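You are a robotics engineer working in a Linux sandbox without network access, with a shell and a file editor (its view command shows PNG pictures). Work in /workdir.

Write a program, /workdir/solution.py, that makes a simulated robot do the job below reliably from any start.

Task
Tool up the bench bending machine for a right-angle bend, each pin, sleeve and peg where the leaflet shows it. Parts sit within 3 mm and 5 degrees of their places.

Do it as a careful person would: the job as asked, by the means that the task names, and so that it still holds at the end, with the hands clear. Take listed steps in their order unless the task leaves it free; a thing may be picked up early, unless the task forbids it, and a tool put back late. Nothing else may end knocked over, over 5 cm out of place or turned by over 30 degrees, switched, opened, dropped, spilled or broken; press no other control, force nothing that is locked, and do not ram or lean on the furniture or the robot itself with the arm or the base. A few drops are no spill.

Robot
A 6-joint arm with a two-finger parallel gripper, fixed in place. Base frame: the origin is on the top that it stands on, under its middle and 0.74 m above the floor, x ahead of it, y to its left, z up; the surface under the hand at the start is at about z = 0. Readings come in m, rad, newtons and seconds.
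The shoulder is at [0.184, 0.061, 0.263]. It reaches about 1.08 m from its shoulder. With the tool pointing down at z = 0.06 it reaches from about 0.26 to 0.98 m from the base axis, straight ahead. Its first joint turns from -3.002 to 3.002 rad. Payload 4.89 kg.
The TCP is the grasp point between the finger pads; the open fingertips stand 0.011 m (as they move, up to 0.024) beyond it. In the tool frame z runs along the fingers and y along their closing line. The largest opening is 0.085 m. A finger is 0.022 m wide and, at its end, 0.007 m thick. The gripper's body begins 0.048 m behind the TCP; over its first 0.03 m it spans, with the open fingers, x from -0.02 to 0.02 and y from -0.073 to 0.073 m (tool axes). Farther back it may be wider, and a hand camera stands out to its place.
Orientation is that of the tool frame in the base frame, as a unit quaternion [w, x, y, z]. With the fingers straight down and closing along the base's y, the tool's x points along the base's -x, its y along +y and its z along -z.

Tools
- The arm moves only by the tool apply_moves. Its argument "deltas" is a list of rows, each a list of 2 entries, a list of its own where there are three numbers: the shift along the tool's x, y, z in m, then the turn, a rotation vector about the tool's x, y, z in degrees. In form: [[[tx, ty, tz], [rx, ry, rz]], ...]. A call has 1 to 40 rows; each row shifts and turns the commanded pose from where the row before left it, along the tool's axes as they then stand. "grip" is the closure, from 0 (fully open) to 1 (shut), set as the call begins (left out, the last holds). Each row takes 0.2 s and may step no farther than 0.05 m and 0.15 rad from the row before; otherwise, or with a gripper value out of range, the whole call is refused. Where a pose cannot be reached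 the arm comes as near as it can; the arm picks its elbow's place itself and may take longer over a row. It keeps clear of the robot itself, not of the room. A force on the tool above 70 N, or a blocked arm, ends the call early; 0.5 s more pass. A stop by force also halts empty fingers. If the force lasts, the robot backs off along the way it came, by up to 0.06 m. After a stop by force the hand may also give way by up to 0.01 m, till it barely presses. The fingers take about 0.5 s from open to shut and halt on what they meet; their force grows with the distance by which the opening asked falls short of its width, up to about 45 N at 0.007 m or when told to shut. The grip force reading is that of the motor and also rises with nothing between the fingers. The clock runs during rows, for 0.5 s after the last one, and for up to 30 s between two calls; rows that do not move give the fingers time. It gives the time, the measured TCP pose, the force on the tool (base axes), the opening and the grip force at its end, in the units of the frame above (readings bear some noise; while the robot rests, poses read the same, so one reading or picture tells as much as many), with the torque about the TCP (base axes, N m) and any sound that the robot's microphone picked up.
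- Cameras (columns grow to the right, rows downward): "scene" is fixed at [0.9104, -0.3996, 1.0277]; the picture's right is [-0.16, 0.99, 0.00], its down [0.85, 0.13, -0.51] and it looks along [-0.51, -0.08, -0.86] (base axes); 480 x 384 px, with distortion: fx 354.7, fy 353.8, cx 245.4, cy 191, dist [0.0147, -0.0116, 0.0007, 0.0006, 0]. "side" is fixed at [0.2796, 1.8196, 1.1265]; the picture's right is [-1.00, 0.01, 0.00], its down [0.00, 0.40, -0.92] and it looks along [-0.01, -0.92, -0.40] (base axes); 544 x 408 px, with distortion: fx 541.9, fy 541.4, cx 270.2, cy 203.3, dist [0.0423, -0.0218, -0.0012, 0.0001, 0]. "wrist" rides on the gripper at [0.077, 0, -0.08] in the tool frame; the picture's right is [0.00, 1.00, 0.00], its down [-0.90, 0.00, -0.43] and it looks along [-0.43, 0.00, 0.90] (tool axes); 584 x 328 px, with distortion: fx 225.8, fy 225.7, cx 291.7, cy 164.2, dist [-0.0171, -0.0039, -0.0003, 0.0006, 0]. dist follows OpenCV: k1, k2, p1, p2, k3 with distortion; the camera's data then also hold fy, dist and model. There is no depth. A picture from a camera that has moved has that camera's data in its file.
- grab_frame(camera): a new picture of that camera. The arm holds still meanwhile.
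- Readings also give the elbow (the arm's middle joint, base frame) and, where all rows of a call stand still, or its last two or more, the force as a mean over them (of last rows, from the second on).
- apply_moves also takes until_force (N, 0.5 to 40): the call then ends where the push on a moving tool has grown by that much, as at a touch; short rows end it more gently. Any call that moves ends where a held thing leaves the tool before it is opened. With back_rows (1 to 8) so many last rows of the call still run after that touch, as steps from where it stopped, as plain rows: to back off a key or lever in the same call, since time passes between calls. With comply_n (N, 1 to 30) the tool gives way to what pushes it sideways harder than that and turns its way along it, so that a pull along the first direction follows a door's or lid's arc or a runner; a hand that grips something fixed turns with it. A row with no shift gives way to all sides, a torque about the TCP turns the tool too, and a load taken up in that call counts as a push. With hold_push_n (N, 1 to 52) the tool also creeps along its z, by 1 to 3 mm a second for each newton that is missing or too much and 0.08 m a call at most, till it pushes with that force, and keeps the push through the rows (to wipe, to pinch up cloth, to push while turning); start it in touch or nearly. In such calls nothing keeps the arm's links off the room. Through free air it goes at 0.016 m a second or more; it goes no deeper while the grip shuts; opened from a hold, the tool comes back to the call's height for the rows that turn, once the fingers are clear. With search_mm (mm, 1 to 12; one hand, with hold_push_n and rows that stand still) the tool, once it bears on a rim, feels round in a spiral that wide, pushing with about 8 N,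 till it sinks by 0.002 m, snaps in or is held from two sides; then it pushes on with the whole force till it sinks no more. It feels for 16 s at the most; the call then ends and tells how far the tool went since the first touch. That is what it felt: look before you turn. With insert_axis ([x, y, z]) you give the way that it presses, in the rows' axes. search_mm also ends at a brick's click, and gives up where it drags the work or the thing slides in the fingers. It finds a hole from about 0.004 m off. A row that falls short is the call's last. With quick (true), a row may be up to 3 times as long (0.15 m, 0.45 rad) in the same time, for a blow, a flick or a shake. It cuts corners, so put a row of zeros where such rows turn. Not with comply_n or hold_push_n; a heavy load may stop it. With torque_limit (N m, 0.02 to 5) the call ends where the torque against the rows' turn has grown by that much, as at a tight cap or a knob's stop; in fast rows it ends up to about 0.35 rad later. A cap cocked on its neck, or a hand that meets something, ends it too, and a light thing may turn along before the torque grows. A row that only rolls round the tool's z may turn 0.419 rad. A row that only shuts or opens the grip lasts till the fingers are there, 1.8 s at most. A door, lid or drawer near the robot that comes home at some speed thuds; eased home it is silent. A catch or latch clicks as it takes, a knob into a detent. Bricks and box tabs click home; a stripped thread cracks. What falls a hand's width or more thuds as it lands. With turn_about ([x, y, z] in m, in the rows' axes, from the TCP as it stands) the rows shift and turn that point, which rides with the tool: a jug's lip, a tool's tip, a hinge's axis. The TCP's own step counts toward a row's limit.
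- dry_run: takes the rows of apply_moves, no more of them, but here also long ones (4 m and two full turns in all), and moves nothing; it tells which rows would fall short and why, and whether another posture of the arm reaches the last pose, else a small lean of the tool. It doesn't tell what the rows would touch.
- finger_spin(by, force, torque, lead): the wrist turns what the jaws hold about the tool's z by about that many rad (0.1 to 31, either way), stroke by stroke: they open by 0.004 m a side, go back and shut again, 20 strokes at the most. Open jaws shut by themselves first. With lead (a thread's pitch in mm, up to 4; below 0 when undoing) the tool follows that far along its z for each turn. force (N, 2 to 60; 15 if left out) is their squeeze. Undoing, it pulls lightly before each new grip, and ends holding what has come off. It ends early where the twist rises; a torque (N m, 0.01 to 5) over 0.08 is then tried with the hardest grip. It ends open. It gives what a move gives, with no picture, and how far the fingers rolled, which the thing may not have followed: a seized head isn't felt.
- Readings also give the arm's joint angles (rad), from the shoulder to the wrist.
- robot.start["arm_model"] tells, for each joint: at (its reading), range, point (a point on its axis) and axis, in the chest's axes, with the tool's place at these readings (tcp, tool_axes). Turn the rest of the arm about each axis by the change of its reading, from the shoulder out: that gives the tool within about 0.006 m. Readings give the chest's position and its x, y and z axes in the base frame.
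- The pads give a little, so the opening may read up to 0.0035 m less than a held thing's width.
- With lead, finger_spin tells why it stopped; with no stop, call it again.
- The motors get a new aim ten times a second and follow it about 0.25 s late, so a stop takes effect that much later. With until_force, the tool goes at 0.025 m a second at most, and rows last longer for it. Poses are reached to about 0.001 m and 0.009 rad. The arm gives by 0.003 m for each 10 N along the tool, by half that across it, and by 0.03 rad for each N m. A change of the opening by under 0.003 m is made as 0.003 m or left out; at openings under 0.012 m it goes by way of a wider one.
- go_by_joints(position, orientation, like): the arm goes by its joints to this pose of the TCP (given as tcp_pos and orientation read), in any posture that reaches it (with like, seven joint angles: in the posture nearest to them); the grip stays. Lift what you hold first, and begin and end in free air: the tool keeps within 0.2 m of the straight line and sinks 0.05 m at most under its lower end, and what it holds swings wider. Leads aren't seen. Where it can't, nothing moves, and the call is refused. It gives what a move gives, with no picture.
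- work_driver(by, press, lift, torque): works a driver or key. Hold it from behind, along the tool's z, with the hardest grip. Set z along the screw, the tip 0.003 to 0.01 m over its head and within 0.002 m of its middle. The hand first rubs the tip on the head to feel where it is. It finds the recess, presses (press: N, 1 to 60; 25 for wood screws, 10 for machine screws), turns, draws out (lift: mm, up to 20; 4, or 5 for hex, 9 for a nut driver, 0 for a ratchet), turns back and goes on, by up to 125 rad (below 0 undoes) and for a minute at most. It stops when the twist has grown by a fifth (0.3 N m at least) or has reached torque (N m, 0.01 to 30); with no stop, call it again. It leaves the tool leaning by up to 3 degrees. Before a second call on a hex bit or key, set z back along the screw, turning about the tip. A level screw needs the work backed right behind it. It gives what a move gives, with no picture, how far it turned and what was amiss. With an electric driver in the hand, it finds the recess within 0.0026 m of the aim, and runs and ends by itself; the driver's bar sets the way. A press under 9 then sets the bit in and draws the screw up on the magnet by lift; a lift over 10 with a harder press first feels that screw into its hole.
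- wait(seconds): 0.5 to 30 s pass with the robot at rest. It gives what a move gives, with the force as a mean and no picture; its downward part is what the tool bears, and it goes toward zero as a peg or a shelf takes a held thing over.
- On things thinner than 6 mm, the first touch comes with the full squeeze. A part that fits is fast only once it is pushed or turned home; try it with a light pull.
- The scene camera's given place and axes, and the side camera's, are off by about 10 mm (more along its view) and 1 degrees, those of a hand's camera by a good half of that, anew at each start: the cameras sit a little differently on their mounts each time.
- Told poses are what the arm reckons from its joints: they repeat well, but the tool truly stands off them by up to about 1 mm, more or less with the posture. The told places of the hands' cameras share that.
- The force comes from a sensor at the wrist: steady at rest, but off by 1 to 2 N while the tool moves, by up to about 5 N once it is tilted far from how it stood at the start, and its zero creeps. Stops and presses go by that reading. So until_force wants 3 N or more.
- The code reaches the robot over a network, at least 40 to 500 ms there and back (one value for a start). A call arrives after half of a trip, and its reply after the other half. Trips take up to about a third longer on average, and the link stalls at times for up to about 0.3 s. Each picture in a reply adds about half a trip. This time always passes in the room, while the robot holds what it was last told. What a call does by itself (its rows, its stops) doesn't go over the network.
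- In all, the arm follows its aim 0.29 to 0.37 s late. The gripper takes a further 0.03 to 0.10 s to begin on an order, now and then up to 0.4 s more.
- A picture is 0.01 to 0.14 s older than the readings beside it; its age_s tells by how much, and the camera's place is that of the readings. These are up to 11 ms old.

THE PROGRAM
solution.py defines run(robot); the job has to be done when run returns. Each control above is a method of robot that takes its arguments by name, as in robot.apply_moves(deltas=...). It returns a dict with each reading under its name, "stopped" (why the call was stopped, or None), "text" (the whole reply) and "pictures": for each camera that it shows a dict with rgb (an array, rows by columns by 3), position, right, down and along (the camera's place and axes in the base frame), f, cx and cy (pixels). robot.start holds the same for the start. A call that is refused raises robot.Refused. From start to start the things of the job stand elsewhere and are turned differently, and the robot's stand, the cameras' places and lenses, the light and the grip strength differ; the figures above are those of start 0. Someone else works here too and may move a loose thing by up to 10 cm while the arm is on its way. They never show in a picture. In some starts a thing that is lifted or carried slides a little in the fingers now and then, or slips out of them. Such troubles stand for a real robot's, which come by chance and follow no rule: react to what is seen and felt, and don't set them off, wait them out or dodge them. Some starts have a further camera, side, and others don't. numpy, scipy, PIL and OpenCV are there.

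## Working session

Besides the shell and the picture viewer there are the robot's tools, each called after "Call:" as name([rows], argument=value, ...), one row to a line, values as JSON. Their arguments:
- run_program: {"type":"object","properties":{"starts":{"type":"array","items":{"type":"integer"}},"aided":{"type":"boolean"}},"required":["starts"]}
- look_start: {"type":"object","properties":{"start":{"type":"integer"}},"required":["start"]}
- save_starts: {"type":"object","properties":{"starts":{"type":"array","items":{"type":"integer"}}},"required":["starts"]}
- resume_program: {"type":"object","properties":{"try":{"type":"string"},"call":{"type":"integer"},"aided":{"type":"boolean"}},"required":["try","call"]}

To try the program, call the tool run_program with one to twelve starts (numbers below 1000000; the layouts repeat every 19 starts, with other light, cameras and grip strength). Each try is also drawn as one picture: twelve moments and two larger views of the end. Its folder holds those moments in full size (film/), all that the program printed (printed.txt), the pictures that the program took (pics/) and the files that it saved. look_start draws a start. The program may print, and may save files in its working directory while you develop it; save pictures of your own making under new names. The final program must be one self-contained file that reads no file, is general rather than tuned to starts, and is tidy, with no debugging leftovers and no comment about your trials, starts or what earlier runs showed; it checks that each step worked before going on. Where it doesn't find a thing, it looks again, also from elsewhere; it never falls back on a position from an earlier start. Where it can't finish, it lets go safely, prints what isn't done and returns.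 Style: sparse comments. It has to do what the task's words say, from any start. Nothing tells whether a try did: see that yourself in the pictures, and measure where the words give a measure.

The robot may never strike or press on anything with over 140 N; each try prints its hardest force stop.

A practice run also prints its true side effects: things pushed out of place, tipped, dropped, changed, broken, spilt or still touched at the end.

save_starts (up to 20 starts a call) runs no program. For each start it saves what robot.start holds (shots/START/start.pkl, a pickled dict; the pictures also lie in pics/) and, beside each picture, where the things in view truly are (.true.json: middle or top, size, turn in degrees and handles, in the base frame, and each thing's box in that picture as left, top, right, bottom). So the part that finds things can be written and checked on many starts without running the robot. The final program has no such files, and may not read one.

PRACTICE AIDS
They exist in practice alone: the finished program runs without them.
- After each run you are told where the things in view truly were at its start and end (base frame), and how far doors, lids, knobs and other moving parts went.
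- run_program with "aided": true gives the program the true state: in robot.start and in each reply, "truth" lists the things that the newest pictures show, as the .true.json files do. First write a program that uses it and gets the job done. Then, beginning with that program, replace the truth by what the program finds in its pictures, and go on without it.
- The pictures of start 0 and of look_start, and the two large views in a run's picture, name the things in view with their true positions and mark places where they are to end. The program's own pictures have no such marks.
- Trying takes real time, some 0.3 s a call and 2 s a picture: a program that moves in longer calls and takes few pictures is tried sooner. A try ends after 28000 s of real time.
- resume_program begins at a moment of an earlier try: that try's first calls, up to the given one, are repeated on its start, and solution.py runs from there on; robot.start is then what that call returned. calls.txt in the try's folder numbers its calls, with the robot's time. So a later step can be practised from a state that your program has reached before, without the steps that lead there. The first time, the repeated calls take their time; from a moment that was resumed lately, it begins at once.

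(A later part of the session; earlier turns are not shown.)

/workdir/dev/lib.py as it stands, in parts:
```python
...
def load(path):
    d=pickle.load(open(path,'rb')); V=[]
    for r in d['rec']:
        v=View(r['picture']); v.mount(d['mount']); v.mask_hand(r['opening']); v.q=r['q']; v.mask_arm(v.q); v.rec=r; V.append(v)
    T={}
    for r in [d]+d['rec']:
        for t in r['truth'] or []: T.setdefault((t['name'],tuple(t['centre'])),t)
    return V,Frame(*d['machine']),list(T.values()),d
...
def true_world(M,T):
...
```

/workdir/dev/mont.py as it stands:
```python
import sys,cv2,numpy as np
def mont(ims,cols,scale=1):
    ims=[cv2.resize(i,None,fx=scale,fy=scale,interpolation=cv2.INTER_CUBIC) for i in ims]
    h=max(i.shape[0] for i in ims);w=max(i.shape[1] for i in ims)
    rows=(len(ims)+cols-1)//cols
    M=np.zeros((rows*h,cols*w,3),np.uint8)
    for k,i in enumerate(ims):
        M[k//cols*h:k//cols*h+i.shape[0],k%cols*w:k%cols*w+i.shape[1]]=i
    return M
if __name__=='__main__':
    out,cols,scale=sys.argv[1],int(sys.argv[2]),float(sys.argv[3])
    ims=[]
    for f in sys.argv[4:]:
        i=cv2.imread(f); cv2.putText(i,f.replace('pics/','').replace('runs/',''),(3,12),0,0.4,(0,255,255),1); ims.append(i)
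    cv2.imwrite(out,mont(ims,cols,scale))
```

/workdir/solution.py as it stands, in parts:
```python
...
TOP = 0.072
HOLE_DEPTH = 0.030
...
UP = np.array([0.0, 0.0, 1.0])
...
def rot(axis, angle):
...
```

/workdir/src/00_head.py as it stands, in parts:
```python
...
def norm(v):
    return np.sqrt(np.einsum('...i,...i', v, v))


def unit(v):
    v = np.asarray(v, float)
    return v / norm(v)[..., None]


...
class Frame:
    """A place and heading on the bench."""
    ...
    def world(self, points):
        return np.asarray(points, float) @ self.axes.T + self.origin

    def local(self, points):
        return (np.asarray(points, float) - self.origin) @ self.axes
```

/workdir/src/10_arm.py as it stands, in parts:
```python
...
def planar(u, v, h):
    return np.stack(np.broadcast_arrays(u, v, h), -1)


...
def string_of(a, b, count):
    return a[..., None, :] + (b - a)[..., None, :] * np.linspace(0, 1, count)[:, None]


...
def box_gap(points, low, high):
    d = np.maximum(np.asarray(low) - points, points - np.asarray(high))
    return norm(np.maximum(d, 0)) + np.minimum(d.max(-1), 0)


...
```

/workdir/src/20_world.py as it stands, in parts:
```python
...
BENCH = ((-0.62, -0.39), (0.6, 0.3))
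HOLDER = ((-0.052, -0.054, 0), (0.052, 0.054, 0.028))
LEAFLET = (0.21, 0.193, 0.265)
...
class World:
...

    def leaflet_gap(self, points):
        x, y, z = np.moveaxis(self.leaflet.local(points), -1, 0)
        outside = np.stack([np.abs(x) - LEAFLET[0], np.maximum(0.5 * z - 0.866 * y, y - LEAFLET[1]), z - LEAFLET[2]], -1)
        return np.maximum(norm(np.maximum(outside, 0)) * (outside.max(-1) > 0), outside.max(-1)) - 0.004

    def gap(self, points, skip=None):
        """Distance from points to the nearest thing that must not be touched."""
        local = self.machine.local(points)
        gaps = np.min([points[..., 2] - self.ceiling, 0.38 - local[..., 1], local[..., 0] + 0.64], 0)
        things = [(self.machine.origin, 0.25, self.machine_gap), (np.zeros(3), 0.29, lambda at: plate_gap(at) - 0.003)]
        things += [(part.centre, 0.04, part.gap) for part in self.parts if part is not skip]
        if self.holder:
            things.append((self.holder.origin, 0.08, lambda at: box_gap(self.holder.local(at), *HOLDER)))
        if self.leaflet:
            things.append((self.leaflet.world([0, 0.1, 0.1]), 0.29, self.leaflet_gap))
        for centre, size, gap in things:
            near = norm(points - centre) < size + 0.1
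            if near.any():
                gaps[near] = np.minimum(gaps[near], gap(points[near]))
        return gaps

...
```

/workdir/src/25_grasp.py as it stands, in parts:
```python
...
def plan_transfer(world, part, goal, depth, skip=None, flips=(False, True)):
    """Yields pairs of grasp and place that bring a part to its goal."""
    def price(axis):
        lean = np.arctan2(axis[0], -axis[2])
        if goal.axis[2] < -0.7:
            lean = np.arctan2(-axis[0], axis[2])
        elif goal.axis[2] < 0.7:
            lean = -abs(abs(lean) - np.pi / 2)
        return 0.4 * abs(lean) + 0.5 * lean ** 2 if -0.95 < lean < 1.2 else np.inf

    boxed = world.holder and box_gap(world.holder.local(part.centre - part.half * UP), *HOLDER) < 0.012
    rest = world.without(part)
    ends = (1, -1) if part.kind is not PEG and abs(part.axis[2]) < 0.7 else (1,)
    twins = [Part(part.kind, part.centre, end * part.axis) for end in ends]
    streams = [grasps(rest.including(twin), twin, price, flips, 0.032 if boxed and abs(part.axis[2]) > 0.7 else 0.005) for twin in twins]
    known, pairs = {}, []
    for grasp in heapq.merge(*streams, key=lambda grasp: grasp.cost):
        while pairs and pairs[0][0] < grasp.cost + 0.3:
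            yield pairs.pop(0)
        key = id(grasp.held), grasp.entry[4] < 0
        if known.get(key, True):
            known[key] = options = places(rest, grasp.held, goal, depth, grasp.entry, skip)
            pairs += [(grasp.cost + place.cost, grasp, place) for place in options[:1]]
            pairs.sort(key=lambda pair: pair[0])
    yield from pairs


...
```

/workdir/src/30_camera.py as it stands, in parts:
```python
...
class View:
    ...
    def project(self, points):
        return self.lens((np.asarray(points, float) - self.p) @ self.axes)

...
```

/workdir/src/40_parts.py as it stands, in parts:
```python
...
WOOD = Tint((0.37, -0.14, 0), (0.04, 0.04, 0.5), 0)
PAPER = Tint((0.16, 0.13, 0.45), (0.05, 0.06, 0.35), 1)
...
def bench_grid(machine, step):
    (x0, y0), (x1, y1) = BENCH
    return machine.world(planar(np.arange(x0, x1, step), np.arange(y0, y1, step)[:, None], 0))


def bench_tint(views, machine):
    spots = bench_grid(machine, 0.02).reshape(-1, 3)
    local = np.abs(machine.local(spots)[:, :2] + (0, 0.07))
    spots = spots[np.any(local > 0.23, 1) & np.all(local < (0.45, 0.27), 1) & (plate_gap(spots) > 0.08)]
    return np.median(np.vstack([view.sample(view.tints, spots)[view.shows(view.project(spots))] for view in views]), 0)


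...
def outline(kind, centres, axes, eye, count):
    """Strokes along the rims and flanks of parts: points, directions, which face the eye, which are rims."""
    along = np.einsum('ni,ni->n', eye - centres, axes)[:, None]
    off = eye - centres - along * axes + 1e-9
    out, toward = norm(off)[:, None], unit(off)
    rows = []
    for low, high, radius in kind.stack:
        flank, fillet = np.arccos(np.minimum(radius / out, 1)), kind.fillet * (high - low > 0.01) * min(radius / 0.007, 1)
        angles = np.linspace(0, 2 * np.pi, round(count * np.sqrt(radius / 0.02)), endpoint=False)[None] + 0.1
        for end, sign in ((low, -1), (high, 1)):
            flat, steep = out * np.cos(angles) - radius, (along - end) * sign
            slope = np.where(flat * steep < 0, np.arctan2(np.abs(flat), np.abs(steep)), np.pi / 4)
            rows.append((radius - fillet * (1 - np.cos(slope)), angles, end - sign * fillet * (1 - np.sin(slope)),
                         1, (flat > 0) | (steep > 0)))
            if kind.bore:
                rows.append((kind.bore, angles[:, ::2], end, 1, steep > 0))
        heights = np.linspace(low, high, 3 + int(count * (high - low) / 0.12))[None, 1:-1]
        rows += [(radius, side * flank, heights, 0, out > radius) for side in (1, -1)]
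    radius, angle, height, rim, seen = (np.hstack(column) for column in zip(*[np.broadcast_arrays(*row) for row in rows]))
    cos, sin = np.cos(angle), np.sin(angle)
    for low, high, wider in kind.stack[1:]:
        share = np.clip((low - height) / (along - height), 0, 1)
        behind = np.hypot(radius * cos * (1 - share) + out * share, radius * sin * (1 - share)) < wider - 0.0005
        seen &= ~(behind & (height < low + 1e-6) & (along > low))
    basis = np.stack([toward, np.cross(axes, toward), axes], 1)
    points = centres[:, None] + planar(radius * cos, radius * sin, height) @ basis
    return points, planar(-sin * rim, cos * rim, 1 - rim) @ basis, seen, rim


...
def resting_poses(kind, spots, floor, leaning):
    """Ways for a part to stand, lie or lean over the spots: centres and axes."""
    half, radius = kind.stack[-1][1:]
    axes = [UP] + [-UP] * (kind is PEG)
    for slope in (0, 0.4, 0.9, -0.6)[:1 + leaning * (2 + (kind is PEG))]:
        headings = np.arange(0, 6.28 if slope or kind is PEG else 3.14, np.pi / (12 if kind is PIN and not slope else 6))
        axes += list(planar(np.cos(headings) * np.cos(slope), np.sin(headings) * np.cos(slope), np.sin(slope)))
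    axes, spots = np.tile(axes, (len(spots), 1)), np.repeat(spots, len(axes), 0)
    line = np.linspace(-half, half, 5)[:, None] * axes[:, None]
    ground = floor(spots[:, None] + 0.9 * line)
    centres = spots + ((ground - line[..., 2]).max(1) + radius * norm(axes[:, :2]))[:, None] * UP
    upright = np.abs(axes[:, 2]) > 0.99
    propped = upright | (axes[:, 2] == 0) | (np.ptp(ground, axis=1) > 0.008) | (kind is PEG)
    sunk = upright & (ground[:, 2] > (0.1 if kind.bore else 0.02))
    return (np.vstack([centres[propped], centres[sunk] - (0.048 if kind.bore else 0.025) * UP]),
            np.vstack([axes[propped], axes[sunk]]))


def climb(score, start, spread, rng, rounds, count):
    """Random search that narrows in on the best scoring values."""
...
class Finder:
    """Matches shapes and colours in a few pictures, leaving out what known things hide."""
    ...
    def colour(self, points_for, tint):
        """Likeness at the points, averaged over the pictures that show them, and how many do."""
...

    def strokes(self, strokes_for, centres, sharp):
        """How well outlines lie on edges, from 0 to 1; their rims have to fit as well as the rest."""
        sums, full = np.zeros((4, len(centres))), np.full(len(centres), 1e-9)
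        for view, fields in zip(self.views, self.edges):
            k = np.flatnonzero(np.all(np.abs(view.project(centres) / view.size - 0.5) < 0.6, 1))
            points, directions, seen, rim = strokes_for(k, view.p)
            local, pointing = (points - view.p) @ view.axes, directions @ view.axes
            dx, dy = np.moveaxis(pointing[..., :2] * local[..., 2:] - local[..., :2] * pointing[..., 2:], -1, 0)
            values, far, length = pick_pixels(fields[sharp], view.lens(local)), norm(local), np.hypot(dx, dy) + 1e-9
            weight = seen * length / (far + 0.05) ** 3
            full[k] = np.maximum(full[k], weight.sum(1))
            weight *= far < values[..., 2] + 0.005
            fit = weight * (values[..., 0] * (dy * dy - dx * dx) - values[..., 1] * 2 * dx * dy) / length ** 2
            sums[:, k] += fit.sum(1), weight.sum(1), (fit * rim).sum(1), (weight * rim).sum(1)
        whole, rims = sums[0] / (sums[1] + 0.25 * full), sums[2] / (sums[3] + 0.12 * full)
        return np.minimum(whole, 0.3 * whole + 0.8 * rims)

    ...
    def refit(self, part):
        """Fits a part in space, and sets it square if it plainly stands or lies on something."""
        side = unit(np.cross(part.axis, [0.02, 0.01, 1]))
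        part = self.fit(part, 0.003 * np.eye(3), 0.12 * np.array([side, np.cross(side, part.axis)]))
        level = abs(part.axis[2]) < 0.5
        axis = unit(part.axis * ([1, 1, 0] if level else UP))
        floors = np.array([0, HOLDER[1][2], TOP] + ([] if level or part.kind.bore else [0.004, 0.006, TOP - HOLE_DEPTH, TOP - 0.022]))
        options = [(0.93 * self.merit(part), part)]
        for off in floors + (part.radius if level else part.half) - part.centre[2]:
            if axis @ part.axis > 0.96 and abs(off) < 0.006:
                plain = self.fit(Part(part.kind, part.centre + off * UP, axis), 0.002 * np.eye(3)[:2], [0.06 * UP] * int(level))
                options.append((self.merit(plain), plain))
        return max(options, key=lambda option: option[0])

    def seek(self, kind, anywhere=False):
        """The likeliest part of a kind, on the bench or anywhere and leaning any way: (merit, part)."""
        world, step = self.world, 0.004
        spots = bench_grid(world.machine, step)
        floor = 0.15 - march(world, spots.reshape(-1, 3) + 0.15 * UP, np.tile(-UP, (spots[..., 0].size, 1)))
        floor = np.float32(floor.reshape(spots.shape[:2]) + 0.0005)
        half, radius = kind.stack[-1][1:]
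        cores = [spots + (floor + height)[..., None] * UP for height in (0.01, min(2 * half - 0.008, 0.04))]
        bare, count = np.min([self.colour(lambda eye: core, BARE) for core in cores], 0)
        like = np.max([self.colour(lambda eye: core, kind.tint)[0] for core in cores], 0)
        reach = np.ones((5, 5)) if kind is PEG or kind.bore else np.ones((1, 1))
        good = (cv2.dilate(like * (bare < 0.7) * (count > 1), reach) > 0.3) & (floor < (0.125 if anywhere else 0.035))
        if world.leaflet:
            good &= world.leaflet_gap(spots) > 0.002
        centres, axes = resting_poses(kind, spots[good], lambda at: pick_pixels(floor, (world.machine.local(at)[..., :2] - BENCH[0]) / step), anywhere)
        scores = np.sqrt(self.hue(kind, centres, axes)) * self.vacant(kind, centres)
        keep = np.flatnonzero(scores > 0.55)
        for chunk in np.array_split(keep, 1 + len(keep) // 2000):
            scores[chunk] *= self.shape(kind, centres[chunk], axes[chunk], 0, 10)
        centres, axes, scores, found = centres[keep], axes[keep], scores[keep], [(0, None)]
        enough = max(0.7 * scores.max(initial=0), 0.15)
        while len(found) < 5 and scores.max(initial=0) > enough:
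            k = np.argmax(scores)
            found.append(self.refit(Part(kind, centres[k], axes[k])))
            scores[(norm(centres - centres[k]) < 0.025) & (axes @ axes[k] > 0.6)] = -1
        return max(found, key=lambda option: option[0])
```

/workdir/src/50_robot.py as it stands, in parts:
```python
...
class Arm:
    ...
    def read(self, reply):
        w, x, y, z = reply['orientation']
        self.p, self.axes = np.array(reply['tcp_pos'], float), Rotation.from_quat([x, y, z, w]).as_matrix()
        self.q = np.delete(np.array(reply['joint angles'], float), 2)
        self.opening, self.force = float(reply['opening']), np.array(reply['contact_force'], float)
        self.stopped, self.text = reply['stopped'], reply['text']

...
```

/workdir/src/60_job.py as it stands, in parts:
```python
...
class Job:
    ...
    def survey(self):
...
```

View /workdir/tmp/m.png

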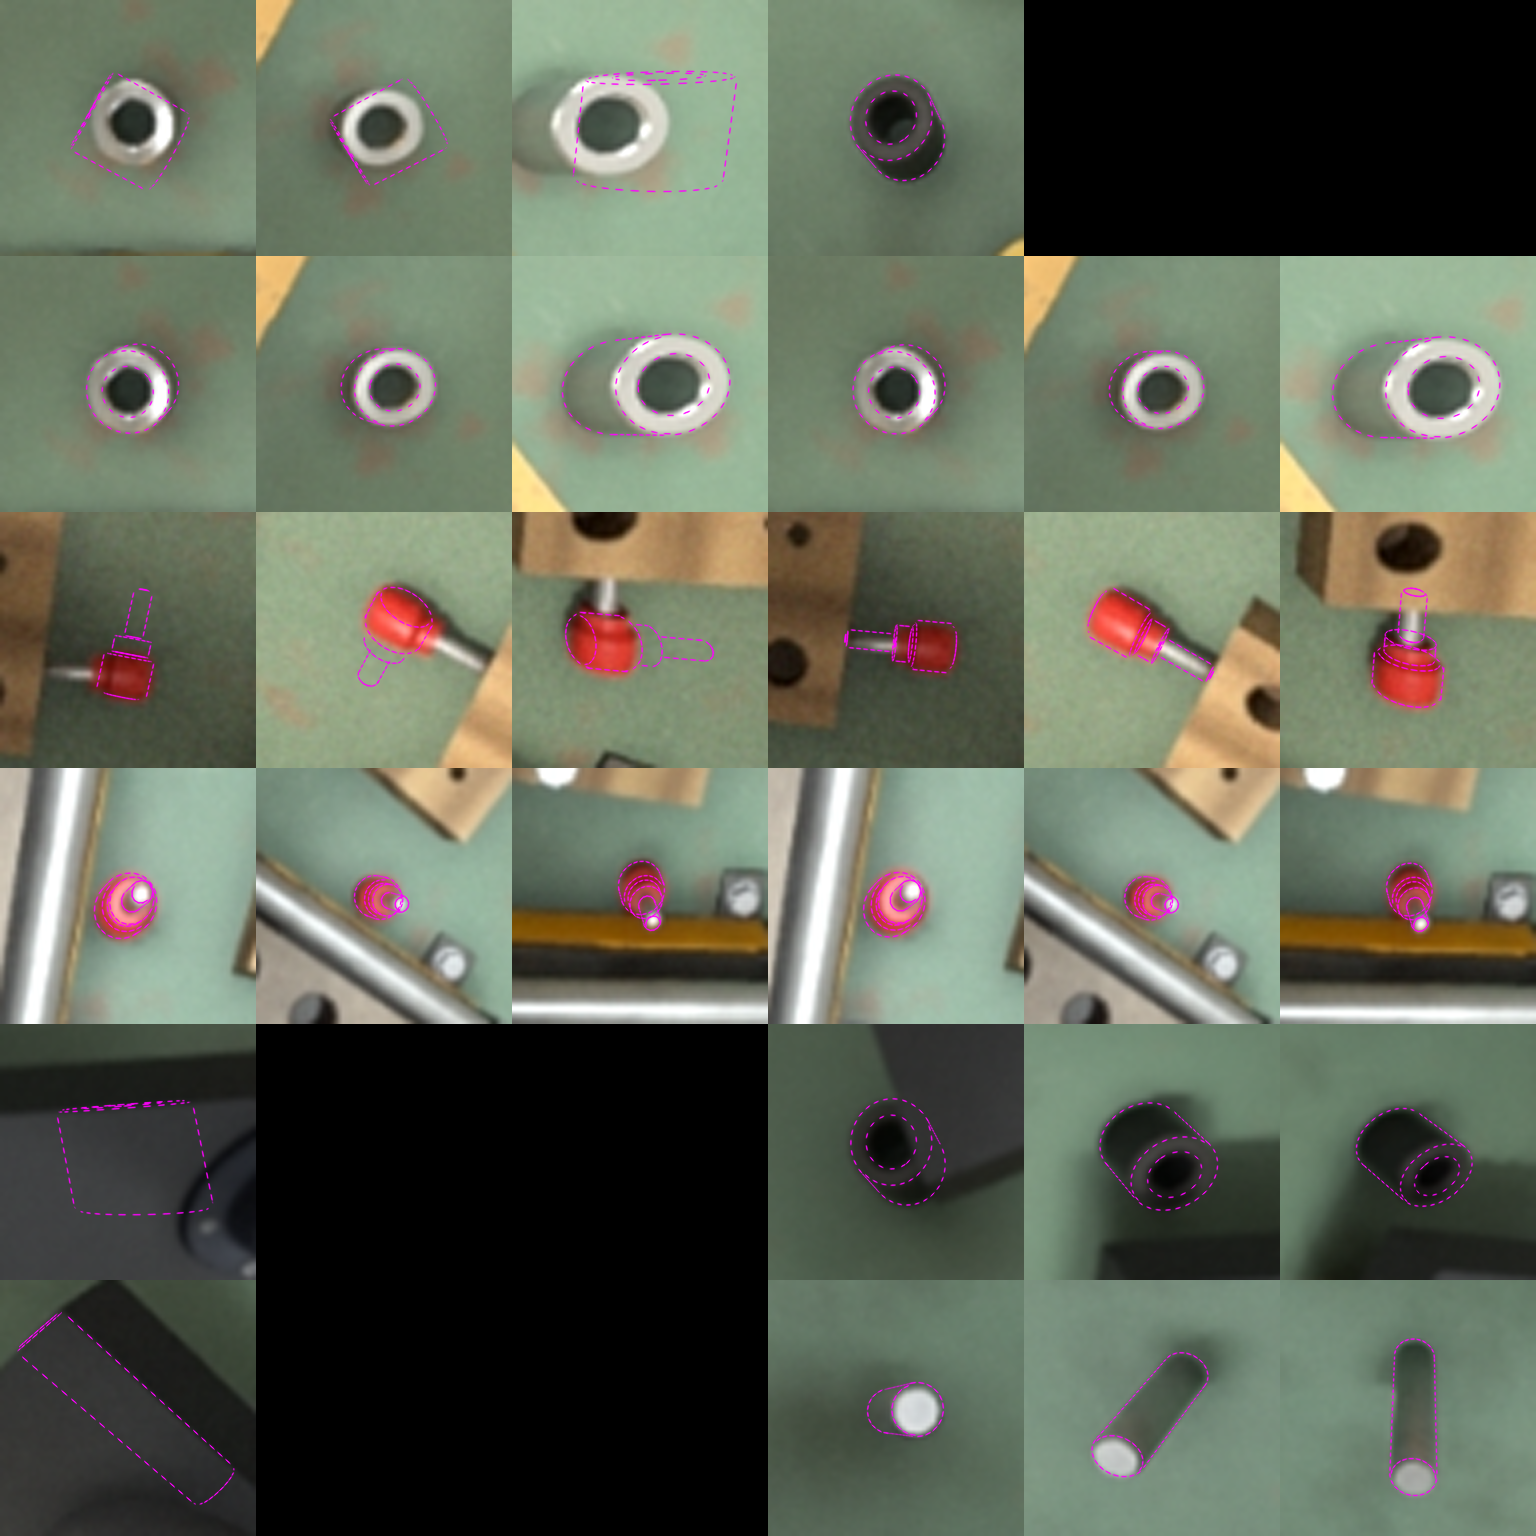

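```bash
cd /workdir && python3 - <<'E'
p='src/40_parts.py'; s=open(p).read()
s=s.replace("1, (flat > 0) | (steep > 0)))","1, (flat > 0) | (steep > 0.2 * out)))").replace("end, 1, steep > 0))","end, 1, steep > 0.4 * out))")
s=s.replace('''    ground = floor(spots[:, None] + 0.9 * line)
''','''    ground = floor(spots[:, None] + 0.9 * line * (axes[:, None, 2:] != 0))
''')
s=s.replace('''        floors = np.array([0, HOLDER[1][2], TOP] + ([] if level or part.kind.bore else [0.004, 0.006, TOP - HOLE_DEPTH, TOP - 0.022]))
        options = [(0.93 * self.merit(part), part)]
        for off in floors + (part.radius if level else part.half) - part.centre[2]:
''','''        floors = [0]
        for top, holes, gap in ((HOLDER[1][2], (0.004, 0.006), self.world.holder_gap), (TOP, (TOP - HOLE_DEPTH, TOP - 0.022), self.world.machine_gap)):
            if gap(part.centre * [1, 1, 0] + 0.02 * UP) < 0.003:
                floors += [top] + list(holes) * (not level and not part.kind.bore)
        options = [(0.9 * self.merit(part), part)]
        for off in np.array(floors) + (part.radius if level else part.half) - part.centre[2]:
''')
s=s.replace("(count > 1), reach)","(count > 0), reach)")
s+='''
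    def frame(self, start, corners):
        """Fits the closed line through the corners to edges: (merit, frame)."""
        ends = np.roll(corners, 1, 0)
        line, ways = string_of(corners, ends, 14)[:, 1:-1].reshape(-1, 3), np.repeat(unit(ends - corners), 12, 0)

        def score(x, sharp):
            points = placed(x, line)
            directions = placed(x * [0, 0, 1], ways)
            return self.strokes(lambda k, eye: (points[k], directions[k], 1, 1), None, sharp)

        best = climb(lambda x: score(x, 0), start, (0.005, 0.005, 0.05), self.rng, 6, 120)
        best = climb(lambda x: score(x, 1), best, (0.001, 0.001, 0.01), self.rng, 5, 60)
        return score(best[None], 1)[0], Frame(*best)

    def patch(self, poses, inner, outer, tint):
        """Where a tint best covers the inner points and not the outer ones: (contrast, pose)."""
        def score(x):
            inside, outside = (self.colour(lambda eye: placed(x, points), tint)[0].mean(1) for points in (inner, outer))
            return inside - outside

        start = poses[np.argmax(np.concatenate([score(chunk) for chunk in np.array_split(poses, 20)]))]
        best = climb(score, start, (0.01, 0.01, 0.1), self.rng, 6, 80)
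        return score(best[None])[0], best

    def holder(self):
        spots = bench_grid(self.world.machine, 0.01).reshape(-1, 3)
        spots = spots[self.colour(lambda eye: spots + HOLDER[1][2] * UP, WOOD)[0] > 0.4]
        poses = np.vstack([spots + yaw * UP for yaw in np.arange(6) * np.pi / 12] + [np.zeros((20, 3))])
        top = np.array([(-1, -1, 1), (1, -1, 1), (1, 1, 1), (-1, 1, 1)]) * (0.053, 0.053, HOLDER[1][2])
        ring = string_of(top, np.roll(top, 1, 0), 5)[:, 1:].reshape(-1, 3)
        contrast, pose = self.patch(poses, np.vstack([ring * [k, k, 1] for k in (0.3, 0.85)]), ring * [1.3, 1.3, 1], WOOD)
        merit, frame = self.frame(pose, top)
        return frame if contrast > 0.3 and merit > 0.2 else None

    def leaflet(self):
        def face(x, slope):
            return planar(x, slope * 0.5, slope * 0.866).reshape(-1, 3)

        machine = self.world.machine
        spots = bench_grid(machine, 0.025).reshape(-1, 3)
        poses = np.vstack([spots + (machine.yaw + yaw) * UP for yaw in np.arange(-3, 4) * 0.2])
        outer = np.vstack([face(np.array([-0.225, 0.225]), np.linspace(0.01, 0.2, 4)[:, None]), planar(np.linspace(-0.2, 0.2, 8), -0.015, 0)])
        contrast, pose = self.patch(poses, face(np.linspace(-0.2, 0.2, 7), np.array([[0.01], [0.06], [0.12], [0.2]])), outer, PAPER)
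        merit, frame = self.frame(pose, face(np.array([-0.21, 0.21, 0.21, -0.21]), np.array([0.002, 0.002, 0.297, 0.297])))
        self.dbg = contrast, merit
        return frame if contrast > 0.15 and merit > 0.15 else None


def placed(poses, points):
    """The points as they lie in each of the frames (x, y, yaw)."""
    return points @ np.swapaxes(rot(Z, poses[:, 2]), 1, 2) + (poses * [1, 1, 0])[:, None]
'''
s=s.replace('''        sums, full = np.zeros((4, len(centres))), np.full(len(centres), 1e-9)
        for view, fields in zip(self.views, self.edges):
            k = np.flatnonzero(np.all(np.abs(view.project(centres) / view.size - 0.5) < 0.6, 1))
''','''        sums, full = np.zeros((4, len(centres))), np.full(len(centres), 1e-9)
        for view, fields in zip(self.views, self.edges):
            k = np.flatnonzero(np.all(np.abs(view.project(centres) / view.size - 0.5) < margin, 1))
''').replace("def strokes(self, strokes_for, centres, sharp):","def strokes(self, strokes_for, centres, sharp, margin=0.6):")
s=s.replace("(points[k], directions[k], 1, 1), None, sharp)","(points[k], directions[k], 1, 1), points[:, 0], sharp, np.inf)")
open(p,'w').write(s)
p='src/20_world.py'; s=open(p).read()
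s=s.replace('''    def leaflet_gap(self''','''    def holder_gap(self, points):
        return box_gap(self.holder.local(points), *HOLDER) if self.holder else 1

    def leaflet_gap(self''').replace("lambda at: box_gap(self.holder.local(at), *HOLDER)))","self.holder_gap))")
s=s.replace("HOLDER = ((-0.052, -0.054, 0), (0.052, 0.054, 0.028))","HOLDER = ((-0.054, -0.054, 0), (0.054, 0.054, 0.028))")
open(p,'w').write(s)
p='src/25_grasp.py'; s=open(p).read()
s=s.replace("world.holder and box_gap(world.holder.local(part.centre - part.half * UP), *HOLDER) < 0.012","world.holder_gap(part.centre - part.half * UP) < 0.012")
open(p,'w').write(s)
E
cat > tmp/a12.py <<'E'
exec(open('dev/lib.py').read())
def fe(a,b,m):
    return 'none' if a is None else '%.1f/%.1f'%(norm(a.origin-b.origin)*1000,np.degrees((a.yaw-b.yaw+m/2)%m-m/2))
for s in sys.argv[1:]:
    V,M,T,d=load(f'tmp/sv{s}.pkl' if s[0]!='r' else f'runs/015_start{s[1:]}/survey.pkl'); V=V[:12]; tw=true_world(M,T); w=World(M); w.ceiling=0
    b=bench_tint(V,M); t=time.time(); F=Finder(V,w,b); l=F.leaflet(); t1=time.time(); w.leaflet=l; h=Finder(V,w,b).holder()
    print(s,'leaf',fe(l,tw.leaflet,2*np.pi),np.round(F.dbg,2),'holder',fe(h,tw.holder,np.pi/2),'%.1fs %.1fs'%(t1-t,time.time()-t1),flush=True)
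E
export OMP_NUM_THREADS=1 OPENBLAS_NUM_THREADS=1; (python3 tmp/a12.py 0 2 4 6 8 10 12 14 16 18 25 r4 r10 r12 r5 > tmp/o1 2>&1 &  python3 tmp/a12.py 1 3 5 7 9 11 13 15 17 19 31 r16 r11 r18 r14 > tmp/o2 2>&1; wait); cat tmp/o1 tmp/o2
```

```text
0 leaf 0.4/0.2 [0.55 0.59] holder 2.1/-0.5 1.5s 0.8s
2 leaf 1.6/0.6 [0.68 0.48] holder 1.7/0.1 1.8s 0.8s
4 leaf 1.2/0.8 [0.68 0.49] holder 2.7/0.1 1.5s 0.6s
6 leaf 0.8/0.7 [0.72 0.42] holder 2.1/0.4 1.1s 0.7s
8 leaf 1.9/0.0 [0.73 0.51] holder 1.5/0.5 1.7s 0.9s
10 leaf 40.2/0.2 [0.54 0.26] holder 2.1/-0.4 1.9s 0.9s
12 leaf 8.0/0.3 [0.69 0.31] holder 2.2/0.3 1.6s 0.8s
14 leaf 0.9/-0.0 [0.64 0.52] holder 2.1/0.9 1.3s 0.7s
16 leaf 1.7/-0.0 [0.5  0.44] holder 2.0/0.2 1.7s 0.8s
18 leaf 78.7/-0.8 [0.58 0.37] holder 0.5/-0.1 1.4s 0.5s
25 leaf 0.8/0.5 [0.74 0.39] holder 2.5/0.4 1.4s 0.8s
r4 leaf 2.0/0.1 [0.74 0.56] holder 2.1/0.1 2.2s 0.8s
r10 leaf 1.6/0.6 [0.68 0.57] holder 1.4/-0.0 1.6s 0.8s
r12 leaf 2.5/-0.2 [0.7  0.44] holder 2.2/0.5 1.7s 0.8s
r5 leaf 5.6/-0.3 [0.75 0.43] holder 1.4/-0.6 2.0s 1.2s
1 leaf none [0.31 0.07] holder 1.5/0.5 1.1s 0.5s
3 leaf 2.4/-0.4 [0.68 0.41] holder 1.7/0.3 1.5s 0.7s
5 leaf 2.9/0.0 [0.71 0.49] holder 1.5/-0.4 1.7s 0.9s
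7 leaf 1.7/-0.4 [0.69 0.44] holder 0.9/-0.5 1.7s 0.9s
9 leaf 2.7/-0.1 [0.56 0.52] holder 2.7/-0.2 1.7s 0.6s
11 leaf 1.6/-0.2 [0.78 0.55] holder 2.2/-0.1 1.1s 0.5s
13 leaf 0.3/-0.0 [0.69 0.54] holder 1.5/-0.1 1.2s 0.6s
15 leaf 1.3/0.5 [0.6  0.56] holder 1.0/-0.1 1.2s 0.6s
17 leaf 3.4/-0.3 [0.73 0.57] holder 0.5/0.8 1.5s 1.0s
19 leaf 63.0/-0.1 [0.56 0.22] holder 2.1/-0.1 1.7s 0.9s
31 leaf 1.1/0.2 [0.75 0.55] holder 2.5/0.5 1.7s 0.9s
r16 leaf 2.0/0.2 [0.67 0.52] holder 1.9/-0.1 2.4s 1.2s
r11 leaf 0.5/0.3 [0.74 0.55] holder 1.7/0.1 2.4s 1.1s
r18 leaf 65.8/-0.3 [0.53 0.25] holder 0.4/-0.2 2.3s 1.1s
r14 leaf 1.1/-0.3 [0.74 0.5 ] holder 0.6/0.3 2.3s 1.2s
```

```bash
cd /workdir && python3 - <<'E'
p='src/40_parts.py'; s=open(p).read()
old=s[s.index("    def frame(self, start"):s.index("def placed(poses")]
new='''    def frame(self, start, corners, spread=0.004):
        """Fits the closed line through the corners to edges: (merit, frame)."""
        ends = np.roll(corners, 1, 0)
        line, ways = string_of(corners, ends, 14)[:, 1:-1].reshape(-1, 3), np.repeat(unit(ends - corners), 12, 0)

        def score(x, sharp):
            points, directions = placed(x, line), placed(x * [0, 0, 1], ways)
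            return self.strokes(lambda k, eye: (points[k], directions[k], 1, 1), points[:, 0], sharp, np.inf)

        best = climb(lambda x: score(x, 0), start, (spread, spread, 0.04), self.rng, 6, 160)
        best = climb(lambda x: score(x, 1), best, (0.001, 0.001, 0.01), self.rng, 5, 60)
        return score(best[None], 1)[0], Frame(*best)

    def patch(self, poses, inner, outer, tint):
        """Where a tint best covers the inner points and not the outer ones: (contrast, pose)."""
        def share(points):
            like, count = self.colour(lambda eye: points, tint)
            return ((like - 0.4) * (count > 0)).mean(1)

        def score(x):
            return share(placed(x, inner)) - share(placed(x, outer))

        start = poses[np.argmax(np.concatenate([score(chunk) for chunk in np.array_split(poses, 20)]))]
        best = climb(score, start, (0.015, 0.015, 0.1), self.rng, 7, 120)
        return score(best[None])[0], best

    def holder(self):
        spots = bench_grid(self.world.machine, 0.01).reshape(-1, 3)
        spots = spots[self.colour(lambda eye: spots + HOLDER[1][2] * UP, WOOD)[0] > 0.4]
        if len(spots) < 20:
            return None
        top = np.array([(-1, -1, 1), (1, -1, 1), (1, 1, 1), (-1, 1, 1)]) * HOLDER[1]
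        ring = string_of(top, np.roll(top, 1, 0), 5)[:, 1:].reshape(-1, 3)
        contrast, pose = self.patch(np.vstack([spots + yaw * UP for yaw in np.arange(6) * np.pi / 12]),
                                    np.vstack([ring * [k, k, 1] for k in (0.3, 0.85)]), ring * [1.3, 1.3, 1], WOOD)
        merit, frame = max((self.frame(pose + yaw * UP, top) for yaw in (0, np.pi / 2)), key=lambda option: option[0])
        return frame if contrast > 0.3 and merit > 0.2 else None

    def leaflet(self):
        def face(x, slope):
            return planar(x, np.multiply(slope, 0.5), np.multiply(slope, 0.866)).reshape(-1, 3)

        machine, rows = self.world.machine, [[0.01], [0.05], [0.1], [0.15], [0.22]]
        spots = bench_grid(machine, 0.025).reshape(-1, 3)
        poses = np.vstack([spots + (machine.yaw + yaw) * UP for yaw in np.arange(-3, 4) * 0.2])
        outer = np.vstack([face([-0.235, -0.22, 0.22, 0.235], rows), planar(np.linspace(-0.2, 0.2, 8), -0.012, 0)])
        contrast, pose = self.patch(poses, face([-0.203, -0.195, -0.1, 0, 0.1, 0.195, 0.203], rows), outer, PAPER)
        merit, frame = self.frame(pose, face([-0.21, 0.21, 0.21, -0.21], [0.002, 0.002, 0.297, 0.297]), 0.007)
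        self.dbg = contrast, merit
        return frame if contrast > 0.2 and merit > 0.3 else None


'''
s=s.replace(old,new); open(p,'w').write(s)
p='src/20_world.py'; s=open(p).read()
s=s.replace("HOLDER = ((-0.054, -0.054, 0), (0.054, 0.054, 0.028))","HOLDER = ((-0.052, -0.054, 0), (0.052, 0.054, 0.028))")
open(p,'w').write(s)
E
export OMP_NUM_THREADS=1 OPENBLAS_NUM_THREADS=1; (python3 tmp/a12.py 0 2 4 6 8 10 12 14 16 18 25 r4 r10 r12 r5 > tmp/o1 2>&1 &  python3 tmp/a12.py 1 3 5 7 9 11 13 15 17 19 31 r16 r11 r18 r14 > tmp/o2 2>&1; wait); cat tmp/o1 tmp/o2 | cut -c1-52 | paste - -
```

```text
0 leaf none [0.37 0.18] holder 0.8/-0.3 1.7s 0.8s	2 leaf none [0.32 0.07] holder 0.9/0.1 2.0s 0.9s
4 leaf 1.2/0.8 [0.58 0.49] holder 1.2/0.4 1.7s 0.9s	6 leaf 0.8/0.7 [0.69 0.42] holder 1.1/0.6 1.7s 0.8s
8 leaf 1.9/0.0 [0.61 0.51] holder 3.0/-0.1 2.0s 0.9s	10 leaf none [0.34 0.26] holder 0.4/0.0 1.5s 0.7s
12 leaf 7.6/0.2 [0.65 0.31] holder 1.1/0.5 1.6s 0.9s	14 leaf 0.9/-0.0 [0.5  0.52] holder 1.7/0.2 1.7s 0.8
16 leaf none [0.3  0.29] holder 1.1/0.2 2.0s 0.8s	18 leaf none [0.53 0.15] holder 1.4/-0.2 1.2s 0.5s
25 leaf 0.8/0.5 [0.68 0.39] holder 1.6/0.3 1.4s 0.7s	r4 leaf 2.1/0.0 [0.63 0.56] holder 1.4/0.3 2.0s 1.1s
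r10 leaf 1.6/0.6 [0.52 0.57] holder 0.3/0.1 2.0s 0.9	r12 leaf 2.5/-0.2 [0.63 0.44] holder 1.2/0.6 1.9s 0.
r5 leaf 5.6/-0.3 [0.65 0.43] holder 1.8/-0.4 2.1s 1.	1 leaf none [0.48 0.22] holder 1.4/0.3 1.5s 0.8s
3 leaf 2.3/-0.4 [0.62 0.41] holder 0.3/0.5 1.7s 0.5s	5 leaf 3.0/0.0 [0.63 0.49] holder 1.7/-0.3 1.7s 1.0s
7 leaf 1.7/-0.4 [0.64 0.44] holder 0.5/-0.4 2.0s 1.0	9 leaf 2.8/-0.1 [0.58 0.52] holder 1.2/-0.2 1.9s 0.8
11 leaf 1.6/-0.2 [0.72 0.55] holder 0.7/-0.1 1.8s 0.	13 leaf 0.3/-0.0 [0.55 0.54] holder 0.5/0.1 1.9s 0.9
15 leaf 1.3/0.5 [0.55 0.56] holder 1.0/0.2 2.0s 1.0s	17 leaf 3.4/-0.3 [0.6  0.57] holder 0.3/0.3 1.6s 0.8
19 leaf none [0.38 0.18] holder 1.0/-0.5 1.4s 0.6s	31 leaf 1.1/0.2 [0.68 0.55] holder 1.7/0.8 1.4s 0.7s
r16 leaf none [0.44 0.29] holder 1.2/-0.1 2.0s 0.9s	r11 leaf 0.6/0.3 [0.62 0.55] holder 0.7/-0.1 1.9s 0.
r18 leaf 1.6/-0.3 [0.76 0.51] holder 1.1/-0.3 1.9s 0	r14 leaf 1.1/-0.4 [0.67 0.5 ] holder 1.4/0.1 2.0s 1.
```

```bash
cd /workdir && python3 - <<'E'
p='src/40_parts.py'; s=open(p).read()
old=s[s.index("    def patch(self"):s.index("    def holder(self")]
new='''    def patches(self, poses, inner, outer, tint, count):
        """Yields poses in which a tint covers the inner points and not the outer ones."""
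        def share(points):
            like, shown = self.colour(lambda eye: points, tint)
            return ((like - 0.4) * (shown > 0)).mean(1)

        def score(x):
            return share(placed(x, inner)) - share(placed(x, outer))

        scores = np.concatenate([score(chunk) for chunk in np.array_split(poses, 20)])
        for _ in range(count):
            start = poses[np.argmax(scores)]
            scores[norm((poses - start) * [1, 1, 0.2]) < 0.05] = -1
            best = climb(score, start, (0.015, 0.015, 0.1), self.rng, 7, 80)
            if score(best[None])[0] > 0.25:
                yield best

'''
s=s.replace(old,new)
old=s[s.index("        contrast, pose = self.patch(np.vstack([spots + yaw"):s.index("    def leaflet(self")]
new='''        poses = self.patches(np.vstack([spots + yaw * UP for yaw in np.arange(6) * np.pi / 12]),
                             np.vstack([ring * [k, k, 1] for k in (0.3, 0.85)]), ring * [1.3, 1.3, 1], WOOD, 2)
        return best_of([self.frame(pose + yaw * UP, top) for pose in poses for yaw in (0, np.pi / 2)])

'''
s=s.replace(old,new).replace("        if len(spots) < 20:\n            return None\n","        if len(spots) < 20:\n            return best_of([])\n")
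old=s[s.index("        contrast, pose = self.patch(poses, face"):s.index("def placed(poses")]
new='''        poses = self.patches(poses, face([-0.203, -0.19, -0.1, 0, 0.1, 0.19, 0.203], rows), outer, PAPER, 6)
        corners = face([-0.21, 0.21, 0.21, -0.21], [0.002, 0.002, 0.297, 0.297])
        return best_of([self.frame(pose, corners, 0.007) for pose in poses])


def best_of(options):
    return max(options, key=lambda option: option[0], default=(0, None))


'''
s=s.replace(old,new).replace("return max(options, key=lambda option: option[0])\n","return best_of(options)\n").replace("return max(found, key=lambda option: option[0])","return best_of(found)").replace("scores[keep], [(0, None)]","scores[keep], []").replace("len(found) < 5","len(found) < 4")
open(p,'w').write(s)
E
sed -i 's/l=F.leaflet()/ml,l=F.leaflet()/; s/h=Finder(V,w,b).holder()/mh,h=Finder(V,w,b).holder()/; s/np.round(F.dbg,2)/"%.2f"%ml/; s/fe(h,tw.holder,np.pi\/2)/fe(h,tw.holder,np.pi\/2),"%.2f"%mh/' tmp/a12.py
export OMP_NUM_THREADS=1 OPENBLAS_NUM_THREADS=1; (python3 tmp/a12.py 0 2 4 6 8 10 12 14 16 18 25 r4 r10 r12 r5 > tmp/o1 2>&1 &  python3 tmp/a12.py 1 3 5 7 9 11 13 15 17 19 31 r16 r11 r18 r14 > tmp/o2 2>&1; wait); cat tmp/o1 tmp/o2 | cut -c1-52 | paste - -
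```

```text
0 leaf 0.3/0.2 0.59 holder 0.8/-0.3 0.58 2.6s 1.1s	2 leaf 1.6/0.6 0.48 holder 0.9/0.1 0.60 2.8s 1.2s
4 leaf 1.2/0.8 0.49 holder 1.1/0.3 0.62 2.3s 1.1s	6 leaf 0.8/0.7 0.42 holder 1.1/0.6 0.64 2.5s 1.1s
8 leaf 1.9/0.0 0.51 holder 0.6/0.9 0.55 2.6s 1.3s	10 leaf 2.8/0.3 0.54 holder 0.4/-0.0 0.61 2.9s 1.4s
12 leaf 8.1/0.3 0.32 holder 1.1/0.5 0.64 2.7s 1.2s	14 leaf 0.9/-0.0 0.52 holder 1.7/0.2 0.63 2.6s 1.1s
16 leaf 1.1/0.2 0.44 holder 1.1/0.1 0.60 2.9s 1.2s	18 leaf 2.9/-0.5 0.52 holder 1.4/-0.2 0.66 2.4s 0.8s
25 leaf 0.7/0.5 0.39 holder 1.6/0.4 0.65 2.6s 1.0s	r4 leaf 2.1/0.0 0.56 holder 1.4/0.3 0.64 3.8s 1.6s
r10 leaf 1.6/0.6 0.57 holder 0.4/0.0 0.61 3.4s 1.5s	r12 leaf 2.5/-0.2 0.44 holder 1.2/0.7 0.63 3.4s 1.2s
r5 leaf 5.6/-0.3 0.43 holder 1.7/-0.4 0.64 3.1s 1.7s	1 leaf 5.2/-0.2 0.46 holder 1.4/0.3 0.61 2.6s 1.1s
3 leaf 2.4/-0.4 0.41 holder 0.3/0.5 0.62 2.4s 1.0s	5 leaf 2.9/0.0 0.49 holder 1.7/-0.3 0.63 2.7s 1.2s
7 leaf 1.7/-0.4 0.44 holder 0.5/-0.3 0.63 2.9s 1.2s	9 leaf 2.8/-0.1 0.52 holder 1.2/-0.2 0.64 2.6s 1.3s
11 leaf 1.5/-0.2 0.55 holder 0.7/-0.1 0.57 2.1s 0.8s	13 leaf 0.3/-0.0 0.54 holder 0.5/0.1 0.64 2.0s 0.8s
15 leaf 1.3/0.5 0.56 holder 1.0/0.2 0.63 2.2s 1.3s	17 leaf 3.4/-0.3 0.57 holder 0.3/0.2 0.54 3.3s 1.5s
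19 leaf 1.3/0.2 0.60 holder 0.9/-0.5 0.59 2.8s 1.1s	31 leaf 1.1/0.2 0.55 holder 1.7/0.8 0.65 2.8s 1.3s
r16 leaf 8.0/-1.9 0.37 holder 1.2/-0.1 0.61 4.0s 1.8	r11 leaf 0.6/0.3 0.55 holder 0.7/-0.1 0.60 2.8s 1.1s
r18 leaf 1.7/-0.3 0.51 holder 1.1/-0.4 0.67 2.7s 1.3	r14 leaf 1.1/-0.3 0.50 holder 1.4/0.1 0.62 2.8s 1.2s
```

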